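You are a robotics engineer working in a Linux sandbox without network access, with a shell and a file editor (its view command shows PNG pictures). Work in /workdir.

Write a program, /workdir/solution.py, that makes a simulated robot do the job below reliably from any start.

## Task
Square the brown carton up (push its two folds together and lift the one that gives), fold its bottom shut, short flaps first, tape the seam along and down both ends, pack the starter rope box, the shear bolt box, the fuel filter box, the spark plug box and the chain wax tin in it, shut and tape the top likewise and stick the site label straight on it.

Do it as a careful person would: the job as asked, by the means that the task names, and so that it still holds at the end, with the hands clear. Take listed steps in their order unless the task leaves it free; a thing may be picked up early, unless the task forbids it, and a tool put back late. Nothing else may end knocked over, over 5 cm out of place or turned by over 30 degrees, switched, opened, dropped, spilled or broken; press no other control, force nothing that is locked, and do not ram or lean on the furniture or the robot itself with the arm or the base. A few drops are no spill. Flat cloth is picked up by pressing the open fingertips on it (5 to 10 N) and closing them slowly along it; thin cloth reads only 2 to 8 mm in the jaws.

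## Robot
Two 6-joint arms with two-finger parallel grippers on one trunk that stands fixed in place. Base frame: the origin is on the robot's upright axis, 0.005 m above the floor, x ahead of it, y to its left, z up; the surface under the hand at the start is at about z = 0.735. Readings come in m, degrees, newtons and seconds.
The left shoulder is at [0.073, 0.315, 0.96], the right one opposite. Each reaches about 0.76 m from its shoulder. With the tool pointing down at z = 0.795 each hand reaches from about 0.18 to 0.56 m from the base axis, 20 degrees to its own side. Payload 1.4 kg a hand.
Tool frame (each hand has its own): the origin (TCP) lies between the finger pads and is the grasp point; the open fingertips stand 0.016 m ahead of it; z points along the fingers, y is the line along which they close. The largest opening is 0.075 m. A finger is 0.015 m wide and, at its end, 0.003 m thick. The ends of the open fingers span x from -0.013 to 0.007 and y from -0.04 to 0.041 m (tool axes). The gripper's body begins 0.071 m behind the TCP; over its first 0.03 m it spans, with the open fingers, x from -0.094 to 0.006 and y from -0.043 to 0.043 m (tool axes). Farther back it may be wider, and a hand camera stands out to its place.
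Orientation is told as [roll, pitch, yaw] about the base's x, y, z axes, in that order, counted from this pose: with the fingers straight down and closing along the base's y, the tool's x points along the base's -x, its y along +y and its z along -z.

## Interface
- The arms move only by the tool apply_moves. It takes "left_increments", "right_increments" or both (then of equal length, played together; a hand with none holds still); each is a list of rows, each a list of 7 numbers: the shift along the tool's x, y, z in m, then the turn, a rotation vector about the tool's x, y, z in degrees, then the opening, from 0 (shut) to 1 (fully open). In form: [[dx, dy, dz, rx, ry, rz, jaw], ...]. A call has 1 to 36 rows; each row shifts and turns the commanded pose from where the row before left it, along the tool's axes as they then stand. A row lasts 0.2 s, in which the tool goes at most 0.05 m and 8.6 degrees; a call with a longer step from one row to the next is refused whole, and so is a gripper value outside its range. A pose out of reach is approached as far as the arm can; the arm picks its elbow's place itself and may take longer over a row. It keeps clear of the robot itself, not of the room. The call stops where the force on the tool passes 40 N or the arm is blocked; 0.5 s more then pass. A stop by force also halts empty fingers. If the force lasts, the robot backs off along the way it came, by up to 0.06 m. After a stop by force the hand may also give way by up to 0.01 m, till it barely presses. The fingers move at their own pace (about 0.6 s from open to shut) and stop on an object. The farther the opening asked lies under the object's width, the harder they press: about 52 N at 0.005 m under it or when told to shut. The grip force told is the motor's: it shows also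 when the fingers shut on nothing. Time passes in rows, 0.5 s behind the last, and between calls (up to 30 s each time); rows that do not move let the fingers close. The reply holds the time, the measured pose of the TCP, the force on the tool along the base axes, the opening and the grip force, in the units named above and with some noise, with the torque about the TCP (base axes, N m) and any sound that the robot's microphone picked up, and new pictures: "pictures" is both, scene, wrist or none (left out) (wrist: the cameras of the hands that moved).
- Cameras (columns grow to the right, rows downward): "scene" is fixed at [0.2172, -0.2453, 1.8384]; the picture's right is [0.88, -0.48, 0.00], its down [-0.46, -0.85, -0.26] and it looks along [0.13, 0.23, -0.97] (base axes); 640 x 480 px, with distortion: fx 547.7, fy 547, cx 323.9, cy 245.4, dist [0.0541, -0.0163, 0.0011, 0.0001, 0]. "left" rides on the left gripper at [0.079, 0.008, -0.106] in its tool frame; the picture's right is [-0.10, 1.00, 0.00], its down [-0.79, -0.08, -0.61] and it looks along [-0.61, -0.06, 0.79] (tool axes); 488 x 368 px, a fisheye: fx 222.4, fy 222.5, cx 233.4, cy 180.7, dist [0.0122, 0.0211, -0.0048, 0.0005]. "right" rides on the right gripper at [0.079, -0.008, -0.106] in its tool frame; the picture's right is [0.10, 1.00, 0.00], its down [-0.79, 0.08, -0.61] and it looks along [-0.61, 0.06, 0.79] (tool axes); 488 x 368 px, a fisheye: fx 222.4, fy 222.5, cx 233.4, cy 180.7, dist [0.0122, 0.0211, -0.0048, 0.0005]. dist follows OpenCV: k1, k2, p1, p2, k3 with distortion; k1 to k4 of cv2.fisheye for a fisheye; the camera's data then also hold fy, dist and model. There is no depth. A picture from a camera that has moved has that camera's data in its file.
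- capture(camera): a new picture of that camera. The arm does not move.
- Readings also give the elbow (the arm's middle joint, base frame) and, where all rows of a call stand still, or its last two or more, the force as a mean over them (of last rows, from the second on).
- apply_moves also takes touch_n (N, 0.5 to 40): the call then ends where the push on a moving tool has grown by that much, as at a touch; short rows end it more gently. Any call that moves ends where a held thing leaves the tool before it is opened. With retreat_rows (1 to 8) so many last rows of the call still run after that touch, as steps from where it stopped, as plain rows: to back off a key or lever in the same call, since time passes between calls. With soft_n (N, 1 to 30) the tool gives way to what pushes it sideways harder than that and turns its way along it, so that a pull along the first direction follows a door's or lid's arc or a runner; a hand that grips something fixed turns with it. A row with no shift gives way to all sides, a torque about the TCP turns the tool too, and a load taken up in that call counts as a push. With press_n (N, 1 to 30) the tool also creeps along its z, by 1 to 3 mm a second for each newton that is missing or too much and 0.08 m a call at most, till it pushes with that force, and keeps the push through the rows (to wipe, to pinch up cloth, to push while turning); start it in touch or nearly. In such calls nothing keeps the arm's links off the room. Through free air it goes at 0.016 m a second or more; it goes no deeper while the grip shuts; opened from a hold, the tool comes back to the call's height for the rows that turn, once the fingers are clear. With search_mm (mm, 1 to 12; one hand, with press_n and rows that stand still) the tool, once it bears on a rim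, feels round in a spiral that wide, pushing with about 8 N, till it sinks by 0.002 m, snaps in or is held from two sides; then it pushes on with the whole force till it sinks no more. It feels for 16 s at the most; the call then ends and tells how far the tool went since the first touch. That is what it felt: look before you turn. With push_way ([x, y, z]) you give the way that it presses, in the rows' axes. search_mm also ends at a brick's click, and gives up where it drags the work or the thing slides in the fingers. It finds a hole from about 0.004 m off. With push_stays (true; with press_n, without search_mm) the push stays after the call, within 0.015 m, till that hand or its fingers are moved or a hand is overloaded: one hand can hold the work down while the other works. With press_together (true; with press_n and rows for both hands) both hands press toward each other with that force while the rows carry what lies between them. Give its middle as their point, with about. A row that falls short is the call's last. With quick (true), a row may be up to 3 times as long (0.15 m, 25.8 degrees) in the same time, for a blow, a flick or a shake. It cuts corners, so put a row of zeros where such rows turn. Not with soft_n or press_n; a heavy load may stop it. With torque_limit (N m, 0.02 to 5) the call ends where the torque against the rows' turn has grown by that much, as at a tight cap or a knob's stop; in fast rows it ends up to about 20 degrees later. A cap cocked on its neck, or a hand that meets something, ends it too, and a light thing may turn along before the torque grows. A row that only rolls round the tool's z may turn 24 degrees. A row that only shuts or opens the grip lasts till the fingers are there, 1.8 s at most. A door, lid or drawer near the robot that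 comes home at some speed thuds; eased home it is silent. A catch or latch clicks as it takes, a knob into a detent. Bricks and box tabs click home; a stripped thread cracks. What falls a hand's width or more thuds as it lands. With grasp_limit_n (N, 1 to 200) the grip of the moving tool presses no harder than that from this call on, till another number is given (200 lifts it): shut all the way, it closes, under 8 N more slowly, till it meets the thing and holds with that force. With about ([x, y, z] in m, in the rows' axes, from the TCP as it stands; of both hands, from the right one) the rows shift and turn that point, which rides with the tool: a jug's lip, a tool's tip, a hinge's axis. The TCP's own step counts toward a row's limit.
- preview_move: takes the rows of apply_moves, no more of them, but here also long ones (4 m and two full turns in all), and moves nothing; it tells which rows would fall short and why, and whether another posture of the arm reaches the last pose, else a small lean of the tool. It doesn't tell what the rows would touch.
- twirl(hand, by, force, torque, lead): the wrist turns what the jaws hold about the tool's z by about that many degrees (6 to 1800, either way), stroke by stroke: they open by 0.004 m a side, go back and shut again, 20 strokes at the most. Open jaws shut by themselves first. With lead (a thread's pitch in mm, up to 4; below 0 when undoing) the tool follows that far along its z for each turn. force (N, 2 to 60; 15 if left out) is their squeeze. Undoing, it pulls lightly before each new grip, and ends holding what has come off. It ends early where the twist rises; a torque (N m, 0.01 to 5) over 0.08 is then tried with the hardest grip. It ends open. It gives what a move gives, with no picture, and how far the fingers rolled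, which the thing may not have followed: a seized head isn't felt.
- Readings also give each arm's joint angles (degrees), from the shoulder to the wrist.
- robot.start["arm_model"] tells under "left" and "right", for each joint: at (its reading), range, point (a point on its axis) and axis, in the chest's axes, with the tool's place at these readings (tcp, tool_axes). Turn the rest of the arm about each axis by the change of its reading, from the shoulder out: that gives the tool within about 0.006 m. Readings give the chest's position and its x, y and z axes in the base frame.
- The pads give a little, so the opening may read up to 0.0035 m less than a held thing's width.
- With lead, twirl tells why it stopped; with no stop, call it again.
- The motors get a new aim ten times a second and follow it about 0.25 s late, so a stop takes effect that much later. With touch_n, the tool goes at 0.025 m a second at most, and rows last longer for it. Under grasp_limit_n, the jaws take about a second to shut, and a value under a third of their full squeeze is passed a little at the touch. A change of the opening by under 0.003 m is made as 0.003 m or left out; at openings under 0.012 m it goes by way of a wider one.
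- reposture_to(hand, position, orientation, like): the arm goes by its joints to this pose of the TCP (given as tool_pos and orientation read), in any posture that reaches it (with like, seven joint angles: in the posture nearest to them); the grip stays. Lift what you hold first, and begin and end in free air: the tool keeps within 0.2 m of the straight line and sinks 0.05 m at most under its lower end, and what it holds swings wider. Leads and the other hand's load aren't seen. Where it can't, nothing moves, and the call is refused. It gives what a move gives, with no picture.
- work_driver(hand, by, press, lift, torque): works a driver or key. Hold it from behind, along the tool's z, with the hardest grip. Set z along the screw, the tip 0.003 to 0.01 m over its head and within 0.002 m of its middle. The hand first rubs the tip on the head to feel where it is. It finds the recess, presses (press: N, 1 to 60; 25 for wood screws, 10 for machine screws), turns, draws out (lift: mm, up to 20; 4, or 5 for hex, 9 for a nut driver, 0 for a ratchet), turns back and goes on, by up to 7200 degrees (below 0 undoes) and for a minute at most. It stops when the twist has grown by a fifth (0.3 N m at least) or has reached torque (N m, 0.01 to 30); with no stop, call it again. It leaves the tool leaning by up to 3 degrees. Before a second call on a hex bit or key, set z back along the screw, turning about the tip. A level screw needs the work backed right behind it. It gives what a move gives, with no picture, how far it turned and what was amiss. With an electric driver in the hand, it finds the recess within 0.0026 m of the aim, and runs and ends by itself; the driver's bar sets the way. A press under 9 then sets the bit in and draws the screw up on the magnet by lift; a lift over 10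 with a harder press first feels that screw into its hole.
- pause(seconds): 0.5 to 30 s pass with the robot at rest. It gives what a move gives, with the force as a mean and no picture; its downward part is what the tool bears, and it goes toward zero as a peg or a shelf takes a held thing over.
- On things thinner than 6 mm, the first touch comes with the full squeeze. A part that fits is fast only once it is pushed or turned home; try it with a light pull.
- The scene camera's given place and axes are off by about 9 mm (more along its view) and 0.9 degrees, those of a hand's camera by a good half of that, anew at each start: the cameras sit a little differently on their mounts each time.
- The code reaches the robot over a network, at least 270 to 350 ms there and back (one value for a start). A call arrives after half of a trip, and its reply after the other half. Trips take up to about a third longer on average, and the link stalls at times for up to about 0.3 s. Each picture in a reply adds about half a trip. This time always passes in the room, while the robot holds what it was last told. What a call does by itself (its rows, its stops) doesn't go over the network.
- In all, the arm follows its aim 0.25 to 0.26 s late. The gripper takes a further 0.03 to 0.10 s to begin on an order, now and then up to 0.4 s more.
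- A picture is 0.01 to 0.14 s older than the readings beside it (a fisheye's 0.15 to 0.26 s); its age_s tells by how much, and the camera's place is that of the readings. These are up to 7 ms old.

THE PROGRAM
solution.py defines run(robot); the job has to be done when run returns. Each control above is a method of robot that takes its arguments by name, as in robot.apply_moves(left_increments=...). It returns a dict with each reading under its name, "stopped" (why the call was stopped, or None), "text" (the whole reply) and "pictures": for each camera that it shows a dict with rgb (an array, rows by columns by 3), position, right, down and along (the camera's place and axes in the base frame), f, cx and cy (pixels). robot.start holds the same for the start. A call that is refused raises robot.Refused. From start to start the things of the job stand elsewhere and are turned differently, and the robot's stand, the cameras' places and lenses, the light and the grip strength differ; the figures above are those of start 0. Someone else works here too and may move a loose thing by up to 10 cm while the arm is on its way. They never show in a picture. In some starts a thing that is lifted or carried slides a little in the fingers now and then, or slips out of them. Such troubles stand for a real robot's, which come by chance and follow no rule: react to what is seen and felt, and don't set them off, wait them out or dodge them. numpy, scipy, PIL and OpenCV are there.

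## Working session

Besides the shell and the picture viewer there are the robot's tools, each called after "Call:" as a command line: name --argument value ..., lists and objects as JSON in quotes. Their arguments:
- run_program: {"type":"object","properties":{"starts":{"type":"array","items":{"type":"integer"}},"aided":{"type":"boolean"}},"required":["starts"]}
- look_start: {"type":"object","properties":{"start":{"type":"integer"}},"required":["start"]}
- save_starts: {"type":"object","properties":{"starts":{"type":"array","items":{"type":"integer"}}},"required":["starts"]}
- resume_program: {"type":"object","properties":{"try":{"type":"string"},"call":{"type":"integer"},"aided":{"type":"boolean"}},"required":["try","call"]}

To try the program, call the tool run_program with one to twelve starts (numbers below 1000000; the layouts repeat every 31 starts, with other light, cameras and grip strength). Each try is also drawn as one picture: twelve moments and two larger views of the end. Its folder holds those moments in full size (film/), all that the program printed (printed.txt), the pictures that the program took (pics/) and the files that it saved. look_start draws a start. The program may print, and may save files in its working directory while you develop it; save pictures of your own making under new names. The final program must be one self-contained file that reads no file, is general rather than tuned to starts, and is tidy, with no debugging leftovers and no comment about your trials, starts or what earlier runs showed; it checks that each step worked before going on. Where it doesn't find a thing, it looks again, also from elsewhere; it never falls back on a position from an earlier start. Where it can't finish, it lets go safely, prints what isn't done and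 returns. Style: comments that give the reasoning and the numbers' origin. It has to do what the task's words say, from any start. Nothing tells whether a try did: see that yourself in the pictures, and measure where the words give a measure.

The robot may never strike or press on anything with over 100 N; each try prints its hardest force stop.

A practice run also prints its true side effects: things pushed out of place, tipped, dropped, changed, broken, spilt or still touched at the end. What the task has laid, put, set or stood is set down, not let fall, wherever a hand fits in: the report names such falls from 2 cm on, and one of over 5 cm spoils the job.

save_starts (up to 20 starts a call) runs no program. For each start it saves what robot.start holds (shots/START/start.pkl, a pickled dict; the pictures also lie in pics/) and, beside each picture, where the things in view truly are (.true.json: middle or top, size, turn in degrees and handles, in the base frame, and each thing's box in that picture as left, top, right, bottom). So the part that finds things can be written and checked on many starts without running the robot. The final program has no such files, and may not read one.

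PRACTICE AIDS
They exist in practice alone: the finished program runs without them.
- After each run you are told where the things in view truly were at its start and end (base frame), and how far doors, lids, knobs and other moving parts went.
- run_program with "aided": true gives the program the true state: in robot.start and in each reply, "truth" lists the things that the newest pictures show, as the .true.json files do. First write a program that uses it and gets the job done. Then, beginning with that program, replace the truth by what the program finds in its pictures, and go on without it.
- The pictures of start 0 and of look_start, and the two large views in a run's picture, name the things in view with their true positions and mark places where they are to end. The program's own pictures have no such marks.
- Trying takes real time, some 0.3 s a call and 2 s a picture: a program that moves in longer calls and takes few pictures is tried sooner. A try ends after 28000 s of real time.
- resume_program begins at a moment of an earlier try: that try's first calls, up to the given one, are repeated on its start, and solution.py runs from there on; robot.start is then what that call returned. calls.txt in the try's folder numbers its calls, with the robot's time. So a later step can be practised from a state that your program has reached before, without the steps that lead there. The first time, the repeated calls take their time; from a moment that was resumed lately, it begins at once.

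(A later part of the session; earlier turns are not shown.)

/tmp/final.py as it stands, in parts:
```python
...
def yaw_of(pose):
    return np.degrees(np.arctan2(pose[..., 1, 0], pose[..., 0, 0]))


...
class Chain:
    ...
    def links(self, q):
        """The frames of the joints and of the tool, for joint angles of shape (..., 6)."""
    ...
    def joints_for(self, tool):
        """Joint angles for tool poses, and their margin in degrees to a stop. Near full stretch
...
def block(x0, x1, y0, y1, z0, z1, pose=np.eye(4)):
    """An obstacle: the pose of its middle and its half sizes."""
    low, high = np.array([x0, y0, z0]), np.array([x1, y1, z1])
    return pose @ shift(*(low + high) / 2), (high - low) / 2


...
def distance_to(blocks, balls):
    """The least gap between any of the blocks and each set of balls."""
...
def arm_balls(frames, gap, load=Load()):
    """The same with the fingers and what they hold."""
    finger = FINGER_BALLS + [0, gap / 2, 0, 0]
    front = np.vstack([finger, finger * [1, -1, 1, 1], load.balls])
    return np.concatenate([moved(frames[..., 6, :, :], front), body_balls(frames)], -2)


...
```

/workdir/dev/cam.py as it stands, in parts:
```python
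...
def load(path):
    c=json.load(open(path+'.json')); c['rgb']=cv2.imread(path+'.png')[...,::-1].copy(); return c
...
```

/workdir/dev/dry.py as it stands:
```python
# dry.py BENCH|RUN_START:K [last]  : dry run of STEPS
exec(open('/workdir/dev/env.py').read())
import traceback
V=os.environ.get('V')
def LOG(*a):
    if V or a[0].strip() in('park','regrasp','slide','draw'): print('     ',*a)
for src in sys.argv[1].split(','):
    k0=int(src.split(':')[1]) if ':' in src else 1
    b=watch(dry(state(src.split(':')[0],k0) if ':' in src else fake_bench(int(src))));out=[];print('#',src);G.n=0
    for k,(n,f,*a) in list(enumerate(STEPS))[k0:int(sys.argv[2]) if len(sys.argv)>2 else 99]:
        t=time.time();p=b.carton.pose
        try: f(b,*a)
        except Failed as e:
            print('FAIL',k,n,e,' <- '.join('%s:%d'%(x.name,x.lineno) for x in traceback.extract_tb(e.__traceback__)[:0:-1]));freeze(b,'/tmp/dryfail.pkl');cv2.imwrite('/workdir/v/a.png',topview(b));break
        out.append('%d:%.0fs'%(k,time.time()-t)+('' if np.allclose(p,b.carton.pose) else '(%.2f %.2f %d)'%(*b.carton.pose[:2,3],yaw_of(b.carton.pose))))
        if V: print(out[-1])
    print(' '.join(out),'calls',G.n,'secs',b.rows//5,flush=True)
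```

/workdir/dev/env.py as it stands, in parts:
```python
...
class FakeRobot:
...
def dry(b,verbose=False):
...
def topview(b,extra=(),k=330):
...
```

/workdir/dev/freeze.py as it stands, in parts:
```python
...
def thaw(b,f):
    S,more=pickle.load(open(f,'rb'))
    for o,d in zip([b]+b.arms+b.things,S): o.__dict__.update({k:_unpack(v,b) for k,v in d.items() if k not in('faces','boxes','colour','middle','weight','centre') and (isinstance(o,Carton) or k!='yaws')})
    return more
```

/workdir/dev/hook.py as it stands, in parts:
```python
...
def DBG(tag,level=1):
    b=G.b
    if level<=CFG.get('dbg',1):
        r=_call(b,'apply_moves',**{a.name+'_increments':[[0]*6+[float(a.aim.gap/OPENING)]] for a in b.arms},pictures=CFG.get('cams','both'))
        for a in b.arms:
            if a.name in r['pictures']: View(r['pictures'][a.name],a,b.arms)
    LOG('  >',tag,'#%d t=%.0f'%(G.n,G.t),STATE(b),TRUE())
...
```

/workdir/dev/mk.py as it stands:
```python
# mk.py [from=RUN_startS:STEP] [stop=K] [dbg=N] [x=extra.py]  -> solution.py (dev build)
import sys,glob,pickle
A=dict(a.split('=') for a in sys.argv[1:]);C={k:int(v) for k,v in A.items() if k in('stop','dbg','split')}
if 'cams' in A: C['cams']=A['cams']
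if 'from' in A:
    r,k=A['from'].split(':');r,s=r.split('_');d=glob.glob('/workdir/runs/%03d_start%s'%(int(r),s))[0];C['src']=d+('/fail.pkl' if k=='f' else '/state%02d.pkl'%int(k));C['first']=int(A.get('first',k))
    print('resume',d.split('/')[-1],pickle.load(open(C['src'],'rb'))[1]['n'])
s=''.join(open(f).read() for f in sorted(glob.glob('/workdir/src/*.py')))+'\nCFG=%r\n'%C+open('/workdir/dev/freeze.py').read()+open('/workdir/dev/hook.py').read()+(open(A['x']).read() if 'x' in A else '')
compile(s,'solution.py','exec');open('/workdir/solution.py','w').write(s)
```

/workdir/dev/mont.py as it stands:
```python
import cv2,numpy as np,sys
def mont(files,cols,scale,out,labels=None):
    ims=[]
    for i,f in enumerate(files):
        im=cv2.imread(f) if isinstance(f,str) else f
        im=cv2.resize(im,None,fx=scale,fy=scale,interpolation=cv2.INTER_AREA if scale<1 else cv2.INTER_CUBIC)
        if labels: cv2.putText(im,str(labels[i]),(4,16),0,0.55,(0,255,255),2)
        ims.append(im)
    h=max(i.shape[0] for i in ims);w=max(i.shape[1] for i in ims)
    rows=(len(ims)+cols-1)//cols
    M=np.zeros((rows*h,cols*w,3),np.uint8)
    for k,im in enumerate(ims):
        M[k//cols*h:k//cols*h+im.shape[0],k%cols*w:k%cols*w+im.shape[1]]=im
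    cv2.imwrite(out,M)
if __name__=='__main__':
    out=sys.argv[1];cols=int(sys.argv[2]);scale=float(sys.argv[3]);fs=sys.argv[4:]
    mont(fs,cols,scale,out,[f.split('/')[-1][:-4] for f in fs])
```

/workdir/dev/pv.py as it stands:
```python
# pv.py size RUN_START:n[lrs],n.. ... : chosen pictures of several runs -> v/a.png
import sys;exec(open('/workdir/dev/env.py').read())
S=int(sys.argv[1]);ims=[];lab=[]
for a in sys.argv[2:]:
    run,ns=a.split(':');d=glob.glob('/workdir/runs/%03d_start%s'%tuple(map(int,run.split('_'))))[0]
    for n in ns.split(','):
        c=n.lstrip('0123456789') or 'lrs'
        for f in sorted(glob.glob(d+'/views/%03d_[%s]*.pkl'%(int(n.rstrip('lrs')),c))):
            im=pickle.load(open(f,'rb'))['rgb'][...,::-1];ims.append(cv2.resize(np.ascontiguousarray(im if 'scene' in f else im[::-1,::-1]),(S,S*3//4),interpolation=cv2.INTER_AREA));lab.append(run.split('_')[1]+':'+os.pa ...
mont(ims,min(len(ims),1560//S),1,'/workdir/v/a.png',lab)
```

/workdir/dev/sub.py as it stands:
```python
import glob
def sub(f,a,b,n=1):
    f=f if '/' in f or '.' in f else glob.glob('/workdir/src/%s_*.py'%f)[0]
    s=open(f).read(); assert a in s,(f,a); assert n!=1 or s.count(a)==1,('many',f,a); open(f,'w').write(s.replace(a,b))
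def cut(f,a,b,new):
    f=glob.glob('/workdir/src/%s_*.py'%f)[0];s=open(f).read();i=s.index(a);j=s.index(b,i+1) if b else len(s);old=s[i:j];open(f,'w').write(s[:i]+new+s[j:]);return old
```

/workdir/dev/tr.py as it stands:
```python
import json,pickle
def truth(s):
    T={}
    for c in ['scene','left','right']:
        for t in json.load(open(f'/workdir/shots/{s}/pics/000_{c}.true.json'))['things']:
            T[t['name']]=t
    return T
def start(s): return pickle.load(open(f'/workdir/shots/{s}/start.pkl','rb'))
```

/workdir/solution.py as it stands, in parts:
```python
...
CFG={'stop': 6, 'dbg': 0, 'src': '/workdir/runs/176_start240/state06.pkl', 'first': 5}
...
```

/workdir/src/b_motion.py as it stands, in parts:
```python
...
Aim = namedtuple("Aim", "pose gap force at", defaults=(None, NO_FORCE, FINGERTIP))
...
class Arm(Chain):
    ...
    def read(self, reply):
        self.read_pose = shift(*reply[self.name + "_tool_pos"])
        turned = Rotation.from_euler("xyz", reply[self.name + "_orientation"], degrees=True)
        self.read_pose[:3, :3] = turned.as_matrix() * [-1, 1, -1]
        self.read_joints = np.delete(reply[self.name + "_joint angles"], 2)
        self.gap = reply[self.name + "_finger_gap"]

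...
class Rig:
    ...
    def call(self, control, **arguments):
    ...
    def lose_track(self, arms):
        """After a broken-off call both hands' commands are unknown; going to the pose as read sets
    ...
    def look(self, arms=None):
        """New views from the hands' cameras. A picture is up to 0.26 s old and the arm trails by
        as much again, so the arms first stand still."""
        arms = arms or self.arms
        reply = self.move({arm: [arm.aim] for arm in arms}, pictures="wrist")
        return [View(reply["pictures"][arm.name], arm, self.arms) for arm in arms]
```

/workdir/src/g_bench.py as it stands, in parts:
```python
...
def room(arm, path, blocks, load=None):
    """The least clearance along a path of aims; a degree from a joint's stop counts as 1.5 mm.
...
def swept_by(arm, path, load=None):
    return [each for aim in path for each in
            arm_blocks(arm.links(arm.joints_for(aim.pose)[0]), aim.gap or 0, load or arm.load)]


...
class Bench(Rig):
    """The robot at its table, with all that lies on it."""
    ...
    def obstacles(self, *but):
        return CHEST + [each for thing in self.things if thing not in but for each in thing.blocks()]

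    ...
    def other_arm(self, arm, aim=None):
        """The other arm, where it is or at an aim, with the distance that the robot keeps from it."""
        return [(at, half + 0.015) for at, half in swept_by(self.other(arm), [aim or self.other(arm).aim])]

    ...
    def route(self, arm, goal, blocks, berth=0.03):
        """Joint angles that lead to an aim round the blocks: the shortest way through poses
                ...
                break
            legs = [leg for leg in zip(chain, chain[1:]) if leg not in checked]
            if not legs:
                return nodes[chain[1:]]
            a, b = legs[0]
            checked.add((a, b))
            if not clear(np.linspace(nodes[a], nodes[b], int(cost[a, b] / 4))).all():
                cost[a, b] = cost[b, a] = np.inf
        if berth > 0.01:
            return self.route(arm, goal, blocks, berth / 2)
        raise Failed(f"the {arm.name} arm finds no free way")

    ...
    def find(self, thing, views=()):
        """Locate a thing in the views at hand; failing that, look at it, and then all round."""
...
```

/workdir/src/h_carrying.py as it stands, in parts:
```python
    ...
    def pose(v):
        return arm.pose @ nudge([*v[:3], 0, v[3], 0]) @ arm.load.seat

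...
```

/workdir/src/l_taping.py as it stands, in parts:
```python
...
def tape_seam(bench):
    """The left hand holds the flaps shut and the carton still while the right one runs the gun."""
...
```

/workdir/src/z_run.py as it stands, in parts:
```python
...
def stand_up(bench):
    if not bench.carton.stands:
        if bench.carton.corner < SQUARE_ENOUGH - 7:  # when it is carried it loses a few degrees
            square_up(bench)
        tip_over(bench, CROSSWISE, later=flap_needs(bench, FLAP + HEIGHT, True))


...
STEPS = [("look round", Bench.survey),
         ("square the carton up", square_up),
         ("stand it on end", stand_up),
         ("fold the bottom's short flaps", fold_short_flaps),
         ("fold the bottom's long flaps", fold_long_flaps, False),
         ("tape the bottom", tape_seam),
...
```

```bash
cd /workdir; V=1 python3 dev/dry.py 14 3; cat > /tmp/t.py <<'E'
exec(open('/workdir/dev/env.py').read())
b=Bench(FakeRobot(0));thaw(b,'/tmp/dryfail.pkl')
for a in b.arms: print(a.name,a.aim.pose[:3,3],a.joints,a.load.thing and a.load.thing.name,room(a,[a.aim],b.obstacles()),room(a,[a.aim],b.other_arm(a)))
print(b.carton.pose[:3,3],yaw_of(b.carton.pose),b.gun.pose[:3,3])
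cv2.imwrite('/workdir/v/a.png',topview(b,b.other_arm(b.left)+b.other_arm(b.right)))
E
python3 /tmp/t.py; cat src/j_spots.py
```

```text
# 14
        slide [0. 0. 0.]
        park spark plug box
        take spark plug box 
        down 
        park tape gun
        take tape gun 
        down 
      gave True 20.0 
1:12s(0.48 0.14 -67)
        tip [0.42 0.1 ] -72 ['left'] 0.015
FAIL 2 stand it on end the left arm finds no free way route:155 <- route:154 <- route:154 <- travel:173 <- approach:224 <- reach_for:265 <- reach_for_carton:281 <- tip_over:199 <- stand_up:9
1:12s(0.48 0.14 -67) calls 28 secs 71
left [0.416 0.299 0.082] [-15.717  18.701 134.948  -7.481  55.373  22.934] None 0.023686108027278073 0.06008292998943658
right [ 0.406 -0.112  0.219] [ 14.89    7.734 107.959  35.114  47.915 -49.157] None 0.06887407510179393 0.06887407510179393
[0.482 0.143 0.   ] -67.31060343036538 [ 0.604 -0.178  0.029]


# ---------------------------------------------------------------- moving the carton

# Each piece of work wants the carton at a spot of its own: with its long side pointing away from
# the robot, or across. A need is an arm's choice of paths for that work, in the carton's frame.
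LENGTHWISE, CROSSWISE = 0, -90
Need = namedtuple("Need", "arm options load", defaults=(Load(),))
ENOUGH = 0.008  # clearance that covers a hand's usual miss
MOVE_COST = 0.01  # so much more room is worth moving the carton for


def turned_to(pose, yaw, period=180):
    """Of the poses that differ by half turns, or by quarter turns, the one nearest to a yaw."""
    return pose @ turn(Z, period * round((yaw - yaw_of(pose)) / period))


def ahead(pose):
    return turned_to(pose, 0, 90)


def options_at(spot, need):
    return [(cost, carried(spot, path)) for cost, path in need.options]


def room_at(spot, needs, blocks):
    spare = AMPLE
    for need in needs:
        if spare > 0:
            spare = min(spare, best_room(need.arm, options_at(spot, need), blocks, need.load))
    return spare


def score_at(spot, need, blocks):
    """The room for a need, less what the path costs that gives it."""
    return rate(options_at(spot, need), lambda path: room(need.arm, path, blocks)).score


def with_later(spare, spot, later, blocks):
    """Needs that could be met elsewhere count only once there is enough room for the others."""
    return min(spare, max(room_at(spot, later, blocks), 0) + ENOUGH) if spare > ENOUGH else spare


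def make_way(bench, keep_out, spot=np.eye(4), needs=(), things=None):
    """Put aside the loose things that lie in some blocks or leave no room for some needs."""
    staying = bench.fixtures()
    swept = [each for need in needs for each in swept_by(
        need.arm, best_path(need.arm, options_at(spot, need), staying, need.load) or [], need.load)]
    least = min(room_at(spot, needs, staying), ENOUGH)
    for thing in bench.loose if things is None else things:
        if thing.pose is None:
            continue
        if (distance_to(keep_out, balls_on(thing.blocks())) < ENOUGH
                or room_at(spot, needs, staying + thing.blocks()) < least):
            LOG('  park', thing.name)
            persist(put, bench, thing, parking_places(bench, thing, keep_out + swept))
        staying += thing.blocks()


def hull(carton, pose, margin):
    at, half = block(*carton.boxes[0], pose)
    return at, half + margin


def standing_room(bench, carton, poses, keep_free=(), overhang=0.02):
    """The room round the carton at each of some poses; it may overhang the table by a little."""
    around = moved(np.array(poses), balls_on([block(*carton.boxes[0])]))
    return np.minimum(distance_to([*bench.fixtures(), *keep_free], around) - 0.005,
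                      bench.on_table(around).min(1) + overhang)


def spots_for(bench, carton, yaw, keep_free=()):
    """Where the carton can stand. A spot costs more the farther off and the tighter it is, and for
    each loose thing that lies there."""
    spots = np.array([placed(x, y, 0, yaw + turned) for x in np.arange(0.28, 0.57, 0.02)
                      for y in np.arange(-0.3, 0.31, 0.025) for turned in range(-36, 37, 6)])
    spare = standing_room(bench, carton, spots, keep_free)
    spots, spare = spots[spare > 0.005], spare[spare > 0.005]
    costs = (np.maximum(AMPLE - spare, 0) + norm((spots - carton.pose)[:, :3, 3]) / 60
             + np.abs(wrap(yaw_of(spots) - yaw)) / 3e4)
    for thing in bench.loose:
        if thing.pose is not None:
            apart = distance_to([hull(carton, np.eye(4), 0.05)], moved(inv(spots), balls_on(thing.blocks())))
            costs += (0.004 if thing is bench.gun else 0.002) * (apart < 0)
    return list(zip(costs, spots))


def pinch_flap(bench, arm, path, grip):
    """Go to a path's second aim and shut the jaws on a flap there. Returns the rest of the path."""
    bench.move({arm: path[:2]}, speed=0.08)
    DBG('astride')
    bench.shut(arm, grip)
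    DBG('pinched')
    if not 0.001 < arm.gap < path[1].gap - 0.025:
        bench.move({arm: [path[1]] * 3 + path[:1]}, speed=0.08)
        raise Failed("the fingers missed the flap")
    return path[2:]


def rolling(carton, goal, angles, shares):
    """The carton's frames as it is tipped over its far lower edge and drawn part way to a goal."""
    start = ahead(carton.pose)
    far = apply(inv(start) @ carton.pose, carton.faces)[..., 0].max()
    edges = start @ shift(far), goal @ shift(-carton.body[2, 3])
    return np.array([between(*edges, share) @ turn(Y, angle) @ shift(-far) for angle, share in zip(angles, shares)])


def raising_paths(carton, goal, arm):
    """A hand pinches the lying carton's upper flap and swings it up. It cannot come in level, so
    its jaws grip lightly, and close as the flap turns in line with them. Until then it presses the
    lower edge on the table, or the carton would whip round and out of the jaws."""
    rim = shift(-HEIGHT / 2 - FLAP, -SHORT / 2 * cos(carton.corner), 2 * carton.body[2, 3] - CARD / 2)
    angles = np.array([0, 0, 0, 0, 10, 20, 32, 45, 57, 68, 79, 90, 90, 90, 90, 90, 90])
    gaps = np.array([1, 1, *[0] * 11, 1, 1, 1, 1])
    for dip, in_line in ((20, 20), (32, 20), (44, 20), (55, 32)):
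        askew = dip * np.maximum(1 - angles / in_line, 0)
        across = 0.026 * sin(askew) / cos(askew)  # how much of the opening the flap takes up
        rolled = rolling(carton, goal, angles, np.interp(angles, [in_line, 75], [0, 1])) @ rim
        presses = rolled[:, :3, :3] @ [2, 0, -2.3] * ((angles > 0) & (angles <= in_line))[:, None]
        rolled[0] = rolled[0] @ shift(-0.04)
        rolled[2:-5, 2, 3] += 0.004
        rolled[-1, 2, 3] += 0.055
        frames = rolled @ turn(Y, askew - 90) @ np.array([shift(width / 2) for width in across])
        for pitch, along in itertools.product((25, 40, 10, 50), (0, 0.035, -0.035)):
            yield (dip - 20) / 4000 + abs(pitch - 25) / 1e4 + abs(along) / 20, list(map(
                Aim, frames @ hand([0, along, -0.026], -90 * arm.side, pitch), gaps * (across + 0.037), presses))


def pinching_needs(bench, carton, frame):
    """How either hand begins to raise the lying carton, told in some frame."""
    return [Need(arm, [(cost, carried(inv(frame), path[:7]))
                       for cost, path in raising_paths(carton, ahead(carton.pose), arm)]) for arm in bench.arms]


def astride(hinge, arm, place, push, pitch, lean, gap):
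    """Open jaws that push inward and down with the outer pad; the fingers' shells would slip."""
    return touching(hinge, place * [1, arm.side, 1], turn(X, -arm.side * lean) @ hand(0 * Z, 0, pitch),
                    [0.006, arm.side * gap / 2, TIP], [0, -arm.side * push[0], -push[1]], gap)


def clasping_paths(frames, arm, width=SHORT):
    """Both hands hold the carton between their outer pads, just under its upper edges, and take the
    point between them through some frames. Under a squeeze of 9 N the soft wrists would buckle."""
    # How far the pads are out and up from where they hold, and the squeeze.
    closing = [(0.012, 0.06, 0), (0.012, 0, 0), (0, 0, 0)]
    stages = [*((frames[0], *stage) for stage in closing), *((frame, 0, 0, 5) for frame in frames),
              *((frames[-1], *stage) for stage in closing[::-1])]
    for pitch, lean in itertools.product((15, 28, 3, 40), (48, 57)):
        yield abs(pitch - 15) / 1e4 + (lean - 48) / 3000, [
            astride(frame, arm, np.array([0, width / 2 + CARD + out, up]), (squeeze, -0.1 * squeeze),
                    pitch, lean, OPENING) for frame, out, up, squeeze in stages]


def tipping_paths(carton, goal, arm):
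    """Lifted by its near upper corner, the standing carton swings under that by its own weight.
    It is then let down over the edge that is lowest."""
    corner = np.array([-LONG / 2 - CARD + 0.022, 0, carton.top[2, 3] + CARD - 0.022])
    start, edge = ahead(carton.pose) @ shift(*corner), goal @ shift(-carton.body[2, 3])
    return clasping_paths([start, start, *(
        edge @ shift(*apply(turn(Y, angle), corner - (LONG / 2 + CARD) * X) + lift * Z)
        for angle, lift in ((54, 0.004), (63, 0.002), (72, 0), (81, 0), (90, -0.002), (90, -0.002)))], arm)


def tipping_needs(bench, carton, goal=None):
    """What each hand has to do to tip the carton, about where it is or toward a goal."""
    paths_for = tipping_paths if carton.stands else raising_paths
    return [Need(arm, list(paths_for(carton, ahead(carton.pose if goal is None else goal), arm)))
            for arm in bench.arms]


def tip_over(bench, yaw, later=()):
    """Roll the carton a quarter turn away from the robot: both hands lay it down, one raises it."""
    carton, blocks = bench.carton, bench.fixtures()
    tipped = carton.tipped(ahead(carton.pose))
    raising = tipping_needs(bench, tipped.at(np.eye(4)))

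    def needs_for(spot, arms):
        return [need for need in tipping_needs(bench, carton, spot) if need.arm in arms]

    def room_for(plan):
        spare = room_at(np.eye(4), needs_for(*plan), blocks)
        if spare > 0 and carton.stands:
            return min(spare, max(room_at(plan[0], [need], blocks) for need in raising))
        return with_later(spare, plan[0], later, blocks)

    teams = [(0, bench.arms)] if carton.stands else [
        (AMPLE - score, [need.arm]) for need in pinching_needs(bench, carton, np.eye(4))
        for score in [score_at(np.eye(4), need, blocks)] if score > -0.002]
    spots = [(cost + abs(change[5]) / 1e4, spot) for cost, spot in spots_for(bench, tipped, yaw)
             for change in [change_of(ahead(carton.pose), ahead(spot))]
             if norm(change[:2]) < 0.16 and abs(change[5]) < 25]
    plans = [(cost + extra, (spot, arms)) for cost, spot in spots for extra, arms in teams]
    plan = rate(plans, room_for).option
    if not plan and not carton.stands:
        make_raisable(bench)
    spot, arms = needed(plan, "tip the carton")
    LOG('  tip', spot[:2, 3], int(yaw_of(spot)), [arm.name for arm in arms], room_for((spot, arms)))
    make_way(bench, [hull(carton, carton.pose, 0), hull(tipped, spot, 0.025)], needs=needs_for(spot, arms))
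    paths = bench.reach_for_carton(lambda arm: needs_for(spot, [arm])[0].options, "tip the carton", arms)
    if not carton.stands:
        paths = {arm: pinch_flap(bench, arm, path, 10) for arm, path in paths.items()}
    try:
        bench.move(paths, speed=0.07)
    except Failed as trouble:
        print(f"While tipping the carton, {trouble}.")
        recover(bench)
    if bench.recognise(carton.tipped(ahead(spot)), carton.at(carton.pose)) > 0:
        raise Failed("the carton did not tip over")


def way_to(bench, goal):
    """Poses that lead the standing carton to a goal, if need be in a bow round what is fixed."""
    carton, shares = bench.carton, np.linspace(0, 1, 9)
    straight = [between(carton.pose, goal, share) for share in shares]
    ways = [(np.hypot(x, y) / 20, [shift(x * sin(180 * share), y * sin(180 * share)) @ pose
                                   for share, pose in zip(shares, straight)])
            for x, y in itertools.product((0, -0.025, 0.025, -0.05, 0.05), repeat=2)]
    return rate(ways, lambda way: standing_room(bench, carton, way[1:], overhang=0.07).min() + 0.005).option


def turning_paths(tops, sides):
    """A hand pinches an upright long flap and takes the carton's top through some poses."""
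    for side, along, back, pitch in itertools.product(sides, (0, 0.03, -0.03), (0, 180), (25, 10, 40)):
        grasp = hand([along, side * (SHORT + CARD) / 2, 0.04], back, pitch)
        first, last = tops[0] @ grasp, tops[-1] @ grasp
        yield abs(along) / 20 + abs(pitch - 25) / 1e4, [
            Aim(shift(z=0.09) @ first, 0.04), Aim(first, 0.04),
            *(Aim(shift(z=0.004) @ top @ grasp, 0) for top in tops),
            Aim(last, 0), *[Aim(last, 0.04)] * 3, Aim(shift(z=0.08) @ last, 0.04)]


def drag_toward(bench, goal, sides):
    """Take the standing carton by a long flap, as far toward a goal as one grasp will go."""
    carton = bench.carton
    ways = list(filter(None, (way_to(bench, goal @ turn(Z, half)) for half in (0, 180))))

    def best(blocks):
        options = [(cost + abs(change_of(way[0], way[-1])[5]) / 1e4 + extra, (arm, path, way[:count]))
                   for way in ways for count, extra in ((9, 0), (7, 0.01), (5, 0.011), (3, 0.02))
                   for cost, path in turning_paths([pose @ shift(z=carton.top[2, 3])
                                                    for pose in [carton.pose, *way[1:count]]], sides)
                   for arm in bench.free_arms()]
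        return choose(options, lambda option: room(*option[:2], blocks), "turn the carton")

    arm, path, way = best(bench.fixtures())
    ways = [way]
    make_way(bench, [hull(carton, pose, 0.01) for pose in way[1:]] + [hull(carton, goal, 0.02)])
    (arm, path), = bench.reach_for(carton, lambda: dict([best(bench.obstacles(carton))[:2]])).items()
    rest = pinch_flap(bench, arm, path, 30)
    try:
        bench.move({arm: rest}, speed=0.08)
    finally:
        carton.pose = upright(arm.pose @ inv(path[1].pose) @ carton.pose)
    bench.find(carton, bench.look())


def carrying_paths(carton, poses, arm):
    """By its upper edges, however it rests; an open tube may lean to one side."""
    middle = shift(0, -carton.is_tube * SHORT / 2 * cos(carton.corner),
                   carton.top[2, 3] - 0.014 if carton.stands else 2 * carton.body[2, 3] - 0.018)
    return clasping_paths([ahead(pose) @ middle for pose in poses], arm, LONG if carton.is_tube else SHORT)


def lift_to(bench, goal):
    """With no upright long flap to take it by, both hands carry the carton."""
    carton = bench.carton
    way = needed(way_to(bench, turned_to(goal, yaw_of(carton.pose))), "carry the carton")
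    make_way(bench, [hull(carton, pose, 0.015) for pose in way[1:]])
    bench.move(bench.reach_for_carton(lambda arm: carrying_paths(carton, [carton.pose, *way[1:]], arm),
                                      "carry the carton"), speed=0.06)
    carton.pose = way[-1]
    bench.find(carton, bench.look())


def make_raisable(bench):
    """Carry the lying carton to where a hand can raise it. Turned far, it would slip from the pads."""
    carton, blocks = bench.carton, bench.fixtures()
    askew = inv(ahead(carton.pose)) @ carton.pose
    raising = tipping_needs(bench, carton.at(askew))

    def room_for(pose):
        spare = min(best_room(arm, carrying_paths(carton, [pose], arm), blocks) for arm in bench.arms)
        return min(spare, max(score_at(ahead(pose), need, blocks) for need in raising)) if spare > 0 else spare

    spots = [(cost + abs(change_of(carton.pose, spot)[5]) / 3000, spot)
             for cost, spot in spots_for(bench, carton, yaw_of(askew))]
    lift_to(bench, choose(spots, room_for, "raise the carton"))


def bring(bench, yaw, needs, later=(), keep_free=(), at_cost=1.0):
    """Get the standing carton to a spot that suits some needs, and if it can later ones too.
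    It takes up blocks that are to be kept free only at some cost."""
    carton, blocks = bench.carton, bench.fixtures()
    terms = (0, keep_free), (at_cost, ())

    def room_for(spot, least=0.0):
        spare = room_at(spot, needs, blocks)
        return with_later(spare, spot, later, blocks) if spare > least else 0.0

    for moves in range(6):
        here = turned_to(carton.pose, yaw)
        # A spot that the carton has all but reached, and that still will not do, is too tight.
        spots = [(cost + extra + MOVE_COST * (1 + moves / 2 + moves * about_the_same(here, spot)), spot)
                 for extra, free in terms for cost, spot in spots_for(bench, carton, yaw, free)]
        if abs(wrap(yaw_of(here) - yaw)) < 42:
            spots += [(extra, here) for extra, free in terms if standing_room(bench, carton, [here], free)[0] > -0.005]
        # At first it is worth any cost to have room for the 5 mm by which a spot may be missed.
        spot = rate(spots, lambda spot: room_for(spot, 0.005 / (1 + moves))).option
        if spot is None:
            spot = choose(spots, room_for, "work at the carton")
        LOG('  spot', spot[:2, 3], int(yaw_of(spot)), room_for(spot), 'here' if spot is here else '')
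        if spot is here:
            return make_way(bench, [], here, needs)
        for thing in filter(None, [arm.load.thing for arm in bench.arms]):
            put(bench, thing, parking_places(bench, thing, [hull(carton, spot, 0.03)]))
        sides = [side for side in (1, -1) if carton.flaps[1 + side] < 25]
        if sides:
            drag_toward(bench, spot, sides)
        else:
            lift_to(bench, spot)
    raise Failed("the carton does not get to where the hands can work at it")
```

```bash
cd /workdir; cat > /tmp/t.py <<'E'
exec(open('/workdir/dev/env.py').read())
b=Bench(FakeRobot(0));thaw(b,'/tmp/dryfail.pkl');b=dry(b)
r0=Bench.route;S=[]
def r(s,arm,goal,blocks,berth=.03):
    S.append((arm,goal,blocks,arm.aim));return r0(s,arm,goal,blocks,berth)
Bench.route=r
try: stand_up(b);print('ok')
except Failed as e: print(e)
Bench.route=r0
pickle.dump([(a.name,g,bl,aim) for a,g,bl,aim in S],open('/tmp/S.pkl','wb')) if 0 else 0
for arm,goal,blocks,aim in S[:3]:
    q=arm.joints_for(np.array([aim.pose,goal.pose]))
    print(arm.name,aim.pose[:3,3],goal.pose[:3,3],goal.pose[:3,2],q,distance_to([*blocks,block(-2,2,-2,2,-1,0)],arm_balls(arm.links(q[0]),max(arm.gap,goal.gap or 0),arm.load)))
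arm,goal,blocks,aim=[x for x in S if x[0] is b.left][0]
arm.aim=aim;n=0
for k in range(10):
    try: b.route(arm,goal,blocks);n+=1
    except Failed: pass
print(n)
cv2.imwrite('/workdir/v/a.png',topview(b,swept_by(arm,[aim,goal])))
E
python3 /tmp/t.py
```

```text
ok
right [ 0.406 -0.112  0.219] [ 0.406 -0.112  0.219] [ 0.187  0.743 -0.643] (array([[ 14.89 ,   7.736, 107.957,  35.104,  47.916, -49.158],
       [ 14.89 ,   7.736, 107.957,  35.104,  47.916, -49.158]]), array([45.916, 45.916])) [0.101 0.101]
left [0.416 0.299 0.082] [0.341 0.089 0.157] [ 0.912 -0.315 -0.262] (array([[-15.717,  18.7  , 134.945,  -7.49 ,  55.374,  22.935],
       [ 59.096,  12.255, 158.217, -60.072, 128.084, -63.447]]), array([40.055, 16.783])) [0.024 0.015]
left [0.416 0.299 0.082] [0.341 0.089 0.157] [ 0.912 -0.315 -0.262] (array([[-15.717,  18.7  , 134.945,  -7.49 ,  55.374,  22.935],
       [ 59.096,  12.255, 158.217, -60.072, 128.084, -63.447]]), array([40.055, 16.783])) [0.024 0.015]
6
```

```bash
cd /workdir; python3 - <<'E'
exec(open('/workdir/dev/sub.py').read())
sub('g',"""        if berth > 0.01:
            return self.route(arm, goal, blocks, berth / 2)""","""        if berth > 0.008:
            return self.route(arm, goal, blocks, 0.75 * berth)""")
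E
sed -i 's/range(10)/range(20)/' /tmp/t.py; time python3 /tmp/t.py | tail -1; V=1 python3 dev/dry.py 1 11 | tail -12
```

```text
19
       -1
8:8s(0.44 0.00 90)
        spot [0.44 0.  ] -89 0.008 here
        take shear bolt box 
        down 
       -1
9:4s
        spot [0.42 0.05] -90 0.008 
        spot [0.42 0.05] -90 0.008 here
        draw fuel filter box
FAIL 10 pack the fuel filter box there is no room to reach the fuel filter box needed:46 <- <lambda>:192 <- reach_for:264 <- get_at:191 <- take_for:207 <- pack:62 <- <lambda>:44
1:8s(0.48 -0.02 -84) 2:7s(0.44 -0.02 -96) 3:3s 4:6s(0.46 -0.08 -167) 5:2s 6:1s 7:10s(0.46 0.00 168) 8:8s(0.44 0.00 90) 9:4s calls 131 secs 464
real	5m39.430s
user	5m39.409s
sys	0m0.078s
```

View /workdir/v/a.png

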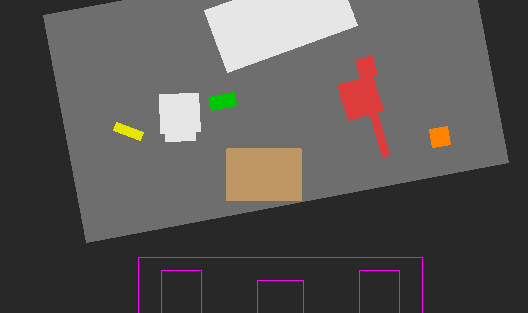

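```bash
cd /workdir; for s in 1 32 63 94 125 156 187 218; do for d in runs/1[3-7]*_start$s; do [ -f $d/log.txt ] && echo $d $(grep -c "== END" $d/log.txt) $(grep -E "draw|FAILED|park" $d/log.txt | cut -c1-70 | tr '\n' ';'); done; done; cat src/f_things.py | sed -n 1,175p
```

```text
runs/130_start32 1 park starter rope box; draw fuel filter box;== 11 pack the spark plug box #209 t=695 cpu=63; fit #211 spark plug box [0.548 0.462] [71] m0.94 316 d[4 0 0] ; take spark plug box |l e[-5 -2 -6] 1d F[-4 -3 -1] g25; gauge #219 spark plug box [-0.703 1.112 -0.893] 0.5383 127.5 [4.689;
runs/137_start63 1 park starter rope box; FAILED #159 a move ended early (stopped in row 5 (left hand): the he; draw fuel filter box;== 11 pack the spark plug box #225 t=725 cpu=70; fit #227 spark plug box [0.548 0.461] [71] m0.95 392 d[3 0 0] ; take spark plug box |l e[ 1 -1 -5] 1d F[4 1 2] g25; gauge #235 spark plug box [0.605 0.537 0.095] 1 128.7 [1.944 4.3 5; FAILED #255 a move ended early (stopped in row 5 (right hand): the h;
runs/145_start125 1 park starter rope box; draw fuel filter box;== 11 pack the spark plug box #212 t=706 cpu=77; fit #214 spark plug box [0.546 0.462] [71] m0.88 420 d[1 2 1] ; take spark plug box |l e[ 0 -3 -6] 0d F[3 0 2] g25; gauge #222 spark plug box [2.144 0.415 1.393] 0.9374 174.3 False;
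runs/149_start156 1 park starter rope box; draw fuel filter box; FAILED #201 a move ended early (stopped in row 5 (left hand): the he; draw fuel filter box;== 11 pack the spark plug box #229 t=806 cpu=108; fit #231 spark plug box [0.546 0.461] [71] m1.00 423 d[-1 1 0] ; take spark plug box |l e[-2 0 -6] 0d F[0 0 0] g25; gauge #239 spark plug box [-0.048 1.103 1.646] 1 132.9 False;
runs/154_start187 1 park starter rope box; draw fuel filter box; FAILED #215 a move ended early (stopped in row 1 (left hand): the he;== 11 pack the spark plug box #231 t=776 cpu=113; fit #233 spark plug box [0.545 0.46 ] [71] m0.98 419 d[-1 -1 0] ; take spark plug box |l e[-2 1 -5] 1d F[-4 -1 -1] g25; gauge #241 spark plug box [-0.802 2.013 0.801] 0.9037 159.9 False;
runs/158_start218 1 park starter rope box; FAILED #127 a part of the seam is bare; draw fuel filter box;== 11 pack the spark plug box #243 t=814 cpu=94; fit #245 spark plug box [0.547 0.461] [71] m0.99 407 d[0 1 0] ; take spark plug box |l e[-2 0 -5] 0d F[-4 -1 0] g25; gauge #253 spark plug box [0.867 0.429 0.825] 0.9678 155.3 False;


# ---------------------------------------------------------------- the things on the table

class Thing:
    """A rigid thing that lies on the table: how it looks, the room it takes, and where it is."""

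    outline = 100  # pixels of it that have to show; a shorter piece fits too many other things
    floor = 0.0  # the height of what it lies on

    def __init__(self, name, colour, faces, boxes, yaws, height=0.0, weight=0.0, centre=(0, 0, 0)):
        self.name, self.colour, self.faces, self.boxes = name, colour, faces, boxes
        self.yaws = yaws  # the ways it may lie
        self.height = height  # of its frame over that
        self.weight, self.centre = weight, centre
        self.pose = None  # while it is not found yet, in a hand or packed
        self.home = None  # where it was first taken from
        self.arm = None  # the one on its side of the table
        self.neighbours = []

    def blocks(self):
        return [] if self.pose is None else [block(*box, self.pose) for box in self.boxes]

    def blocks_at_home(self):
        return [] if self.home is None else [block(*box, self.home) for box in self.boxes]

    def screens(self):
        """The blocks of the other things that are high enough to hide a part of this one."""
        blocks = [each for other in self.neighbours for each in Thing.blocks(other)]
        return [(pose, half) for pose, half in blocks if pose[2, 3] + half[2] > 0.02]

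    def facing(self, tool):
        """Of its poses that look alike, the one whose y is nearest to the tool's."""
        return self.pose

    def as_load(self, tool, pose=None):
        """What a tool will carry that grasps the thing where it lies, or holds it at a pose."""
        seat = inv(tool) @ (self.facing(tool) if pose is None else pose)
        blocks = [block(*box, seat) for box in self.boxes]
        return Load(self, self.weight, apply(seat, self.centre), seat, blocks, balls_on(blocks))

    def fit_at(self, views, x, y, yaw):
        def model(v):
            return {self.colour: apply(placed(v[0], v[1], self.floor + self.height, v[2]), self.faces)}
        return fit(views, model, [x, y, yaw], [0.02, 0.02, 12 if len(self.yaws) > 1 else 1e-3],
                   screens=self.screens())

    def take(self, values):
        self.pose = placed(*values[:2], self.floor + self.height, values[2])

    def accept(self, found):
        """Take a fit's values if most of the outline lies on edges, which does not happen by chance;
        less will do if it only confirms what was believed."""
        stayed = self.pose is not None and norm(found.values[:2] - self.pose[:2, 3]) < 0.012
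        good = found.match > (0.4 if stayed else 0.55) and found.shown > self.outline * (0.7 if stayed else 1)
        if good:
            self.take(found.values)
        return good

    def refit(self, views):
        """Correct the pose by views in which the thing should be about where it was."""
        return self.accept(self.fit_at(views, *self.pose[:2, 3], yaw_of(self.pose)))

    def guesses(self, views, free):
        level = self.floor + self.height + self.faces[..., 2].mean()
        plan = np.where(free, from_above(views, self.colour, level), -1)
        return [place for score, *place in likely_places(plan, self.faces, self.yaws)[:6] if score > 0.15]

    def fits_on(self, views, free):
        return [self.fit_at(views, *guess) for guess in self.guesses(views, free)]

    def best_fit(self, views, free):
        """Look for the thing where it was and on all the free cells of the ground plan."""
        fits = self.fits_on(views, free)
        if self.pose is not None:
            fits.append(self.fit_at(views, *self.pose[:2, 3], yaw_of(self.pose)))
        fits = [found for found in fits
                if found.shown > 0.7 * self.outline and free[norm(GROUND - found.values[:2]) < 0.03].any()]
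        return max(fits, key=self.merit, default=Fit(np.zeros(3), 0, 0, None))

    def merit(self, found):
        return found.match


class Gun(Thing):
    """The tape gun, which lies with its handle toward the robot."""

    width, grip = 0.022, 200  # of its handle; as hard as the jaws can
    pitches = 34, 28, 20, 10, 0

    def __init__(self):
        super().__init__("tape gun", "gun", np.vstack([GUN_HANDLE, GUN_ROLL]), GUN_BOXES,
                         range(-110, 71, 10), GUN_HALF, weight=4.3, centre=(0.015, -0.005, 0))

    @staticmethod
    def grasp(pitch=34):
        """Across the handle, just behind the roll. More pitch would put the camera on the handle."""
        return hand([-0.04 - 0.0012 * max(25 - pitch, 0), HANDLE_Y, -0.015], 0, pitch)

    def grasps(self):
        for pitch in self.pitches:
            yield (34 - pitch) / 3000, [Aim(shift(z=height) @ self.pose @ self.grasp(pitch), 0.05)
                                        for height in (0.08, 0)]

    def drooping(self, load):
        """The same load with its head sunk by anything up to 45 degrees."""
        fan = [self.as_load(np.eye(4), turn(Y, angle) @ load.seat) for angle in (0, 22, 45)]
        return load._replace(blocks=sum((each.blocks for each in fan), []),
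                             balls=np.vstack([each.balls for each in fan]),
                             droop=ROLLER - apply(inv(load.seat) @ fan[-1].seat, ROLLER))

    def drawing_paths(self):
        """Taken nearer to the handle's end, it cannot be lifted but drawn along the table."""
        inward = unit((self.arm.shoulder - self.pose)[:3, 3] * [1, 1, 0])
        for back, pitch, far, way in itertools.product((0.08, 0.11, 0.14), (25, 34, 44), (0.07, 0.04), (0, -40, 40)):
            grasp = self.pose @ hand([-back, HANDLE_Y, -0.01], 0, pitch)
            drawn = shift(*far * apply(turn(Z, way), inward)) @ grasp
            yield (back - far) / 20 + abs(way) / 2e4, [
                Aim(shift(z=0.06) @ grasp, 0.05), Aim(grasp, 0.05), *[Aim(grasp, 0)] * 4, Aim(drawn, 0),
                *[Aim(drawn, 0.05)] * 3, Aim(shift(z=0.06) @ drawn, 0.05)]


class Good(Thing):
    """One of the things to pack; its frame is in the middle of its foot."""

    grip = 12  # newtons; a light box is spoilt by a hard grip
    pitches = -2, -5, 1, 5, 12, -12, 24, 36, 48

    def __init__(self, name, colour, size):
        self.size = length, width, height = size
        self.width, self.round = width, length == width
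        box = (-length / 2, length / 2, -width / 2, width / 2, 0, height)
        outline = circle(0, 0, length / 2) if self.round else rectangle(*box[:4])
        super().__init__(name, colour, prism(outline, 0, height), [box],
                         [0] if self.round else range(0, 180, 30), weight=0.7, centre=height / 2 * Z)

    def facing(self, tool):
        apart = wrap(yaw_of(tool @ turn(Z, 90)) - 90 - yaw_of(self.pose))
        return self.pose @ turn(Z, apart if self.round else 180 * (abs(apart) > 90))

    def grasp(self, pitch=-3, lean=0):
        """Across its width, half way down. Held off its middle, it would swivel between the pads."""
        return hand([0.012 * sin(pitch), 0, self.size[2] / 2 + 0.002], 0, pitch, lean)

    def grasps(self):
        outward = np.degrees(np.arctan2(*(self.pose - self.arm.shoulder)[1::-1, 3]))
        yaws = outward + np.arange(-75, 76, 25) if self.round else yaw_of(self.pose) + np.array([0, 180])
        gap = min(self.width + 0.022, OPENING)
        for yaw, pitch, lean in itertools.product(yaws, self.pitches, (0, -8, 8, -16, 16)):
            rise = gap / 2 * abs(sin(lean))  # of one open finger, while the other sinks as much
            pose = placed(*self.pose[:2, 3], self.floor - rise, yaw) @ self.grasp(pitch, lean)
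            if 4 * rise < self.size[2] + 0.004:
                yield (abs(pitch) / 6000 + abs(lean) / 2000 + abs(wrap(yaw - outward)) / 1e5,
                       [Aim(shift(z=height) @ pose, gap) for height in (0.06, 0.03, 0)])

    def drawing_paths(self):
        """Two slanting fingers reach 12 mm down behind its far edge and draw it along."""
        for yaw, pitch, far, aside in itertools.product(range(0, 360, 30 if self.round else 90),
                                                        (30, 40, 46, 51, 56), (0.08, 0.05), (0, 0.25, -0.25)):
            deep, wide = np.roll(self.size[:2], yaw // 90)
            yield pitch / 1e4 + (0.08 - far) / 10 + abs(aside) / 100, [
                touching(self.pose @ turn(Z, yaw), [deep / 2 + out - way, aside * way, self.size[2] + up],
                         hand(0 * Z, 0, pitch), [0.006, 0, TIP - 0.012 / cos(pitch)], gap=wide / 2)
                for out, up, way in ((0.008, 0.05, 0), (0.008, 0, 0), (0, 0, far / 2), (0, 0, far), (0.008, 0.05, far))]


class Carton(Thing):
    """The carton, with its frame on the table under its middle. It changes shape: corner is the
    angle between its walls, flaps how far each is folded in, and tilt how it rests."""

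    name, colour, height = "carton", "card", 0.0
    outline = 450  # more than one corner of it

    def __init__(self):
        self.pose, self.neighbours = None, []
```

```bash
cd /workdir; cat > /tmp/x.py <<'E'
def f2(b):
    b.call('pause',seconds=0.5)
    for a in b.arms: a.aim=Aim(a.links(a.read_joints)[-1], 0 if a is b.right else a.gap)
    b.lose_track(b.arms)
    b.find(b.carton,b.look())
    m=b.move
    def mv(paths,speed=.12,**k):
        r=m(paths,speed,**k)
        if speed==.045: CFG['dbg']=1;DBG('x');CFG['dbg']=0
        return r
    b.move=mv
    tape_seam(b)
STEPS[5]=('t',f2)
def persist(step,b,*a): step(b,*a)
E
python3 dev/mk.py from=176_240:6 first=5 stop=6 dbg=0 cams=wrist x=/tmp/x.py
```

```text
resume 176_start240 141
```

Call:
resume_program --try "169_start240" --call 131 --aided true

```text
start 240: the program ran to its end; ended at 483 s after 17 calls; force stops 0; side effects: sp carton front bottom is still touched; sp gun is still touched; picture: runs/178_start240/film.png
truly, at the start (base frame, m): brown carton middle [0.483, 0.14, 0.737], turned -73.0 degrees; starter rope box middle [0.429, 0.503, 0.747], turned -89.0 degrees; brown carton inside top [0.441, 0.127, 0.813], turned -73.0 degrees; shear bolt box middle [0.327, 0.407, 0.75], turned -21.0 degrees; fuel filter box middle [0.315, 0.534, 0.754], turned 159.0 degrees; spark plug box middle [0.45, 0.334, 0.748], turned 94.0 degrees; chain wax tin middle [0.453, -0.39, 0.752], turned 28.0 degrees; site label middle [0.569, 0.393, 0.81], turned -75.0 degrees; brown carton back bottom flap middle [0.441, -0.029, 0.746], turned to 0.0 degrees (shut 90.0, open 0.0); brown carton front bottom flap middle [0.398, 0.114, 0.737], turned to 0.0 degrees (shut 90.0,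 open 0.0); brown carton left bottom flap middle [0.392, 0.149, 0.743], turned to 0.0 degrees (shut 90.0, open 0.0); brown carton back wall middle [0.526, -0.004, 0.746], turned to 178.0 degrees (shut 90.0, open 0.0); brown carton left wall middle [0.473, 0.173, 0.743], turned to 2.0 degrees (shut 90.0, open 0.0); brown carton back top flap middle [0.611, 0.021, 0.746], turned to 0.0 degrees (shut 90.0, open 0.0); red tape gun middle [0.554, -0.216, 0.764], turned 21.0 degrees; brown carton front top flap middle [0.568, 0.165, 0.737], turned to 0.0 degrees (shut 90.0, open 0.0)
truly, at the end (base frame, m): brown carton middle [0.421, 0.019, 0.861], turned -164.0 degrees; starter rope box middle [0.429, 0.503, 0.747], turned -89.0 degrees; brown carton inside top [0.441, -0.054, 0.906], turned -164.0 degrees; shear bolt box middle [0.327, 0.407, 0.75], turned -21.0 degrees; fuel filter box middle [0.315, 0.534, 0.754], turned 159.0 degrees; spark plug box middle [0.358, 0.608, 0.748], turned -170.0 degrees; chain wax tin middle [0.453, -0.39, 0.752], turned 28.0 degrees; site label middle [0.569, 0.393, 0.81], turned -75.0 degrees; brown carton right bottom flap middle [0.372, -0.073, 0.904], turned to 96.0 degrees (shut 90.0, open 0.0); brown carton front bottom flap middle [0.431, -0.017, 0.911], turned to 90.6 degrees (shut 90.0, open 0.0); brown carton right wall middle [0.336, -0.084, 0.861], turned to 91.8 degrees (shut 90.0, open 0.0); red tape gun middle [0.496, -0.026, 1.08], turned 19.0 degrees; brown carton back bottom flap middle [0.457, -0.09, 0.911], turned to 90.4 degrees (shut 90.0, open 0.0); brown carton back wall middle [0.467, -0.127, 0.861], turned to 88.2 degrees (shut 90.0, open 0.0); brown carton right top flap middle [0.336, -0.084, 0.776],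 turned to -0.0 degrees (shut 90.0, open 0.0); brown carton front top flap middle [0.42, 0.022, 0.772], turned to -4.3 degrees (shut 90.0, open 0.0)
truly, parts that move: brown carton back bottom flap turns from 90 (shut) to 0 (open) degrees: 0 at the start, 0 to 90.5 on the way, 90.4 at the end; brown carton front bottom flap turns from 90 (shut) to 0 (open) degrees: 0 at the start, 0 to 90.6 on the way, 90.6 at the end; brown carton left bottom flap turns from 90 (shut) to 0 (open) degrees: 0 at the start, 0 to 95.4 on the way, 95.4 at the end; brown carton back wall turns from 90 (shut) to 0 (open) degrees: 178 at the start, 88.2 to 178 on the way, 88.2 at the end; brown carton left wall turns from 90 (shut) to 0 (open) degrees: 2 at the start, 2 to 2 on the way, 2 at the end; brown carton back top flap turns from 90 (shut) to 0 (open) degrees: 0 at the start, 0 to 0 on the way, 0 at the end; brown carton front top flap turns from 90 (shut) to 0 (open) degrees: 0 at the start, -4.3 to 0 on the way, -4.3 at the end; brown carton right bottom flap turns from 90 (shut) to 0 (open) degrees: 94.1 at the start, 94.1 to 96 on the way, 96 at the end
FAIL the tape has not caught on the carton
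```

```bash
cd /workdir; cut -c1-150 runs/178_start240/log.txt | grep -v "> x"
```

```text
== 5 t #141 t=0 cpu=0
  fit #145 carton  [ 0.431 -0.048] [17 90 90 90 90 90] m0.79 950 d[-3 -1  4] bbf=90 fbf=90 lbf=95 rbf=94 brown=[0.417, 0.025] -164
  fit #147 carton  [ 0.435 -0.045] [15 91 90 90 90 90] m0.70 1064 d[ 4  3 -1] bbf=90 fbf=90 lbf=95 rbf=94 brown=[0.417, 0.025] -164
  gauge #148 tape gun [-1.012 -1.174  0.142] 0.8979 195.1 False
   shut (15, 48, 11) |l e[-10   6  -2] 3d F[-2  2 24] g35 bbf=90 fbf=90 lbf=95 rbf=94 brown=[0.42, 0.02] -164
   start 1 False |r e[4 2 0] 1d F[ 3  2 -4] g21 f=94 brown=[0.42, 0.02] -164
   far_wall 1 False |r e[-1 -1 -4] 1d F[ 5  1 -2] g21 =94 brown=[0.421, 0.02] -164
   onto_top 0 False |r e[-1  0 -2] 1d F[3 0 5] g21 =95 brown=[0.421, 0.02] -164
   first_part 0 False |r e[2 1 5] 1d F[-5 -1 -6] g21 95 brown=[0.421, 0.019] -164
  FAILED #157 the tape has not caught on the carton
tape_seam:2595 <- f2:3015 <- persist:3017 <- run:2988
  > fail #158 t=482 |l e[-9  6 -2] 3d F[-1  2 24] g35 |r e[2 1 5] 1d F[-5  0 -6] g21 bbf=90 fbf=90 lbf=95 rbf=96 brown=[0.421, 0.019] -164
```

```bash
cd /workdir; ls runs/178_start240/pics | head -40; python3 dev/pv.py 488 178_240:151,153,155,157; cat > /tmp/t.py <<'E'
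import glob,re,collections
C=collections.Counter();ex=collections.defaultdict(list)
for f in sorted(glob.glob('/workdir/runs/1[4-7]*/log.txt')):
    L=open(f).read().split('\n');cur=None
    for l in L:
        m=re.match(r'\s+(start|far_wall|onto_top|first_part) (\d) (\w+) \|r e\[([^\]]*)\]',l)
        if l.startswith('   shut'): cur=[]
        if m and cur is not None:
            cur.append(m[1][0]+m[1][-1]+m[2]+'S'*(m[3]=='True'))
            if m[1]=='first_part': k=' '.join(cur);C[k]+=1;ex[k].append(f.split('/')[-2]);cur=None
for k,n in C.most_common(): print(n,k,ex[k][-3:] if n<8 else '')
E
python3 /tmp/t.py
```

```text
171_left.json
171_left.png
171_right.json
171_right.png
173_left.json
173_left.png
173_right.json
173_right.png
174_right.json
174_right.png
178_left.json
178_left.png
178_right.json
178_right.png
180_left.json
180_left.png
180_right.json
180_right.png
182_left.json
182_left.png
182_right.json
182_right.png
184_left.json
184_left.png
184_right.json
184_right.png
185_left.json
185_left.png
185_right.json
185_right.png
173 st1 fl1 op1 ft1 
75 st1 fl1 op1 ft0 
4 st0 fl0 op0 ft0 ['151_start172', '154_start197', '157_start203']
3 st1 fl2 op1 ft1 ['149_start157', '151_start166', '152_start179']
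2 st1 fl2 op1 ft0 ['147_start140', '177_start240']
1 st1 fl1 op1 ft2 ['154_start188']
1 st2S fl1 op1 ft0 ['154_start193']
1 st0 fl0 op0 ft1 ['158_start218']
1 st1 fl1 op0 ft0 ['178_start240']
```

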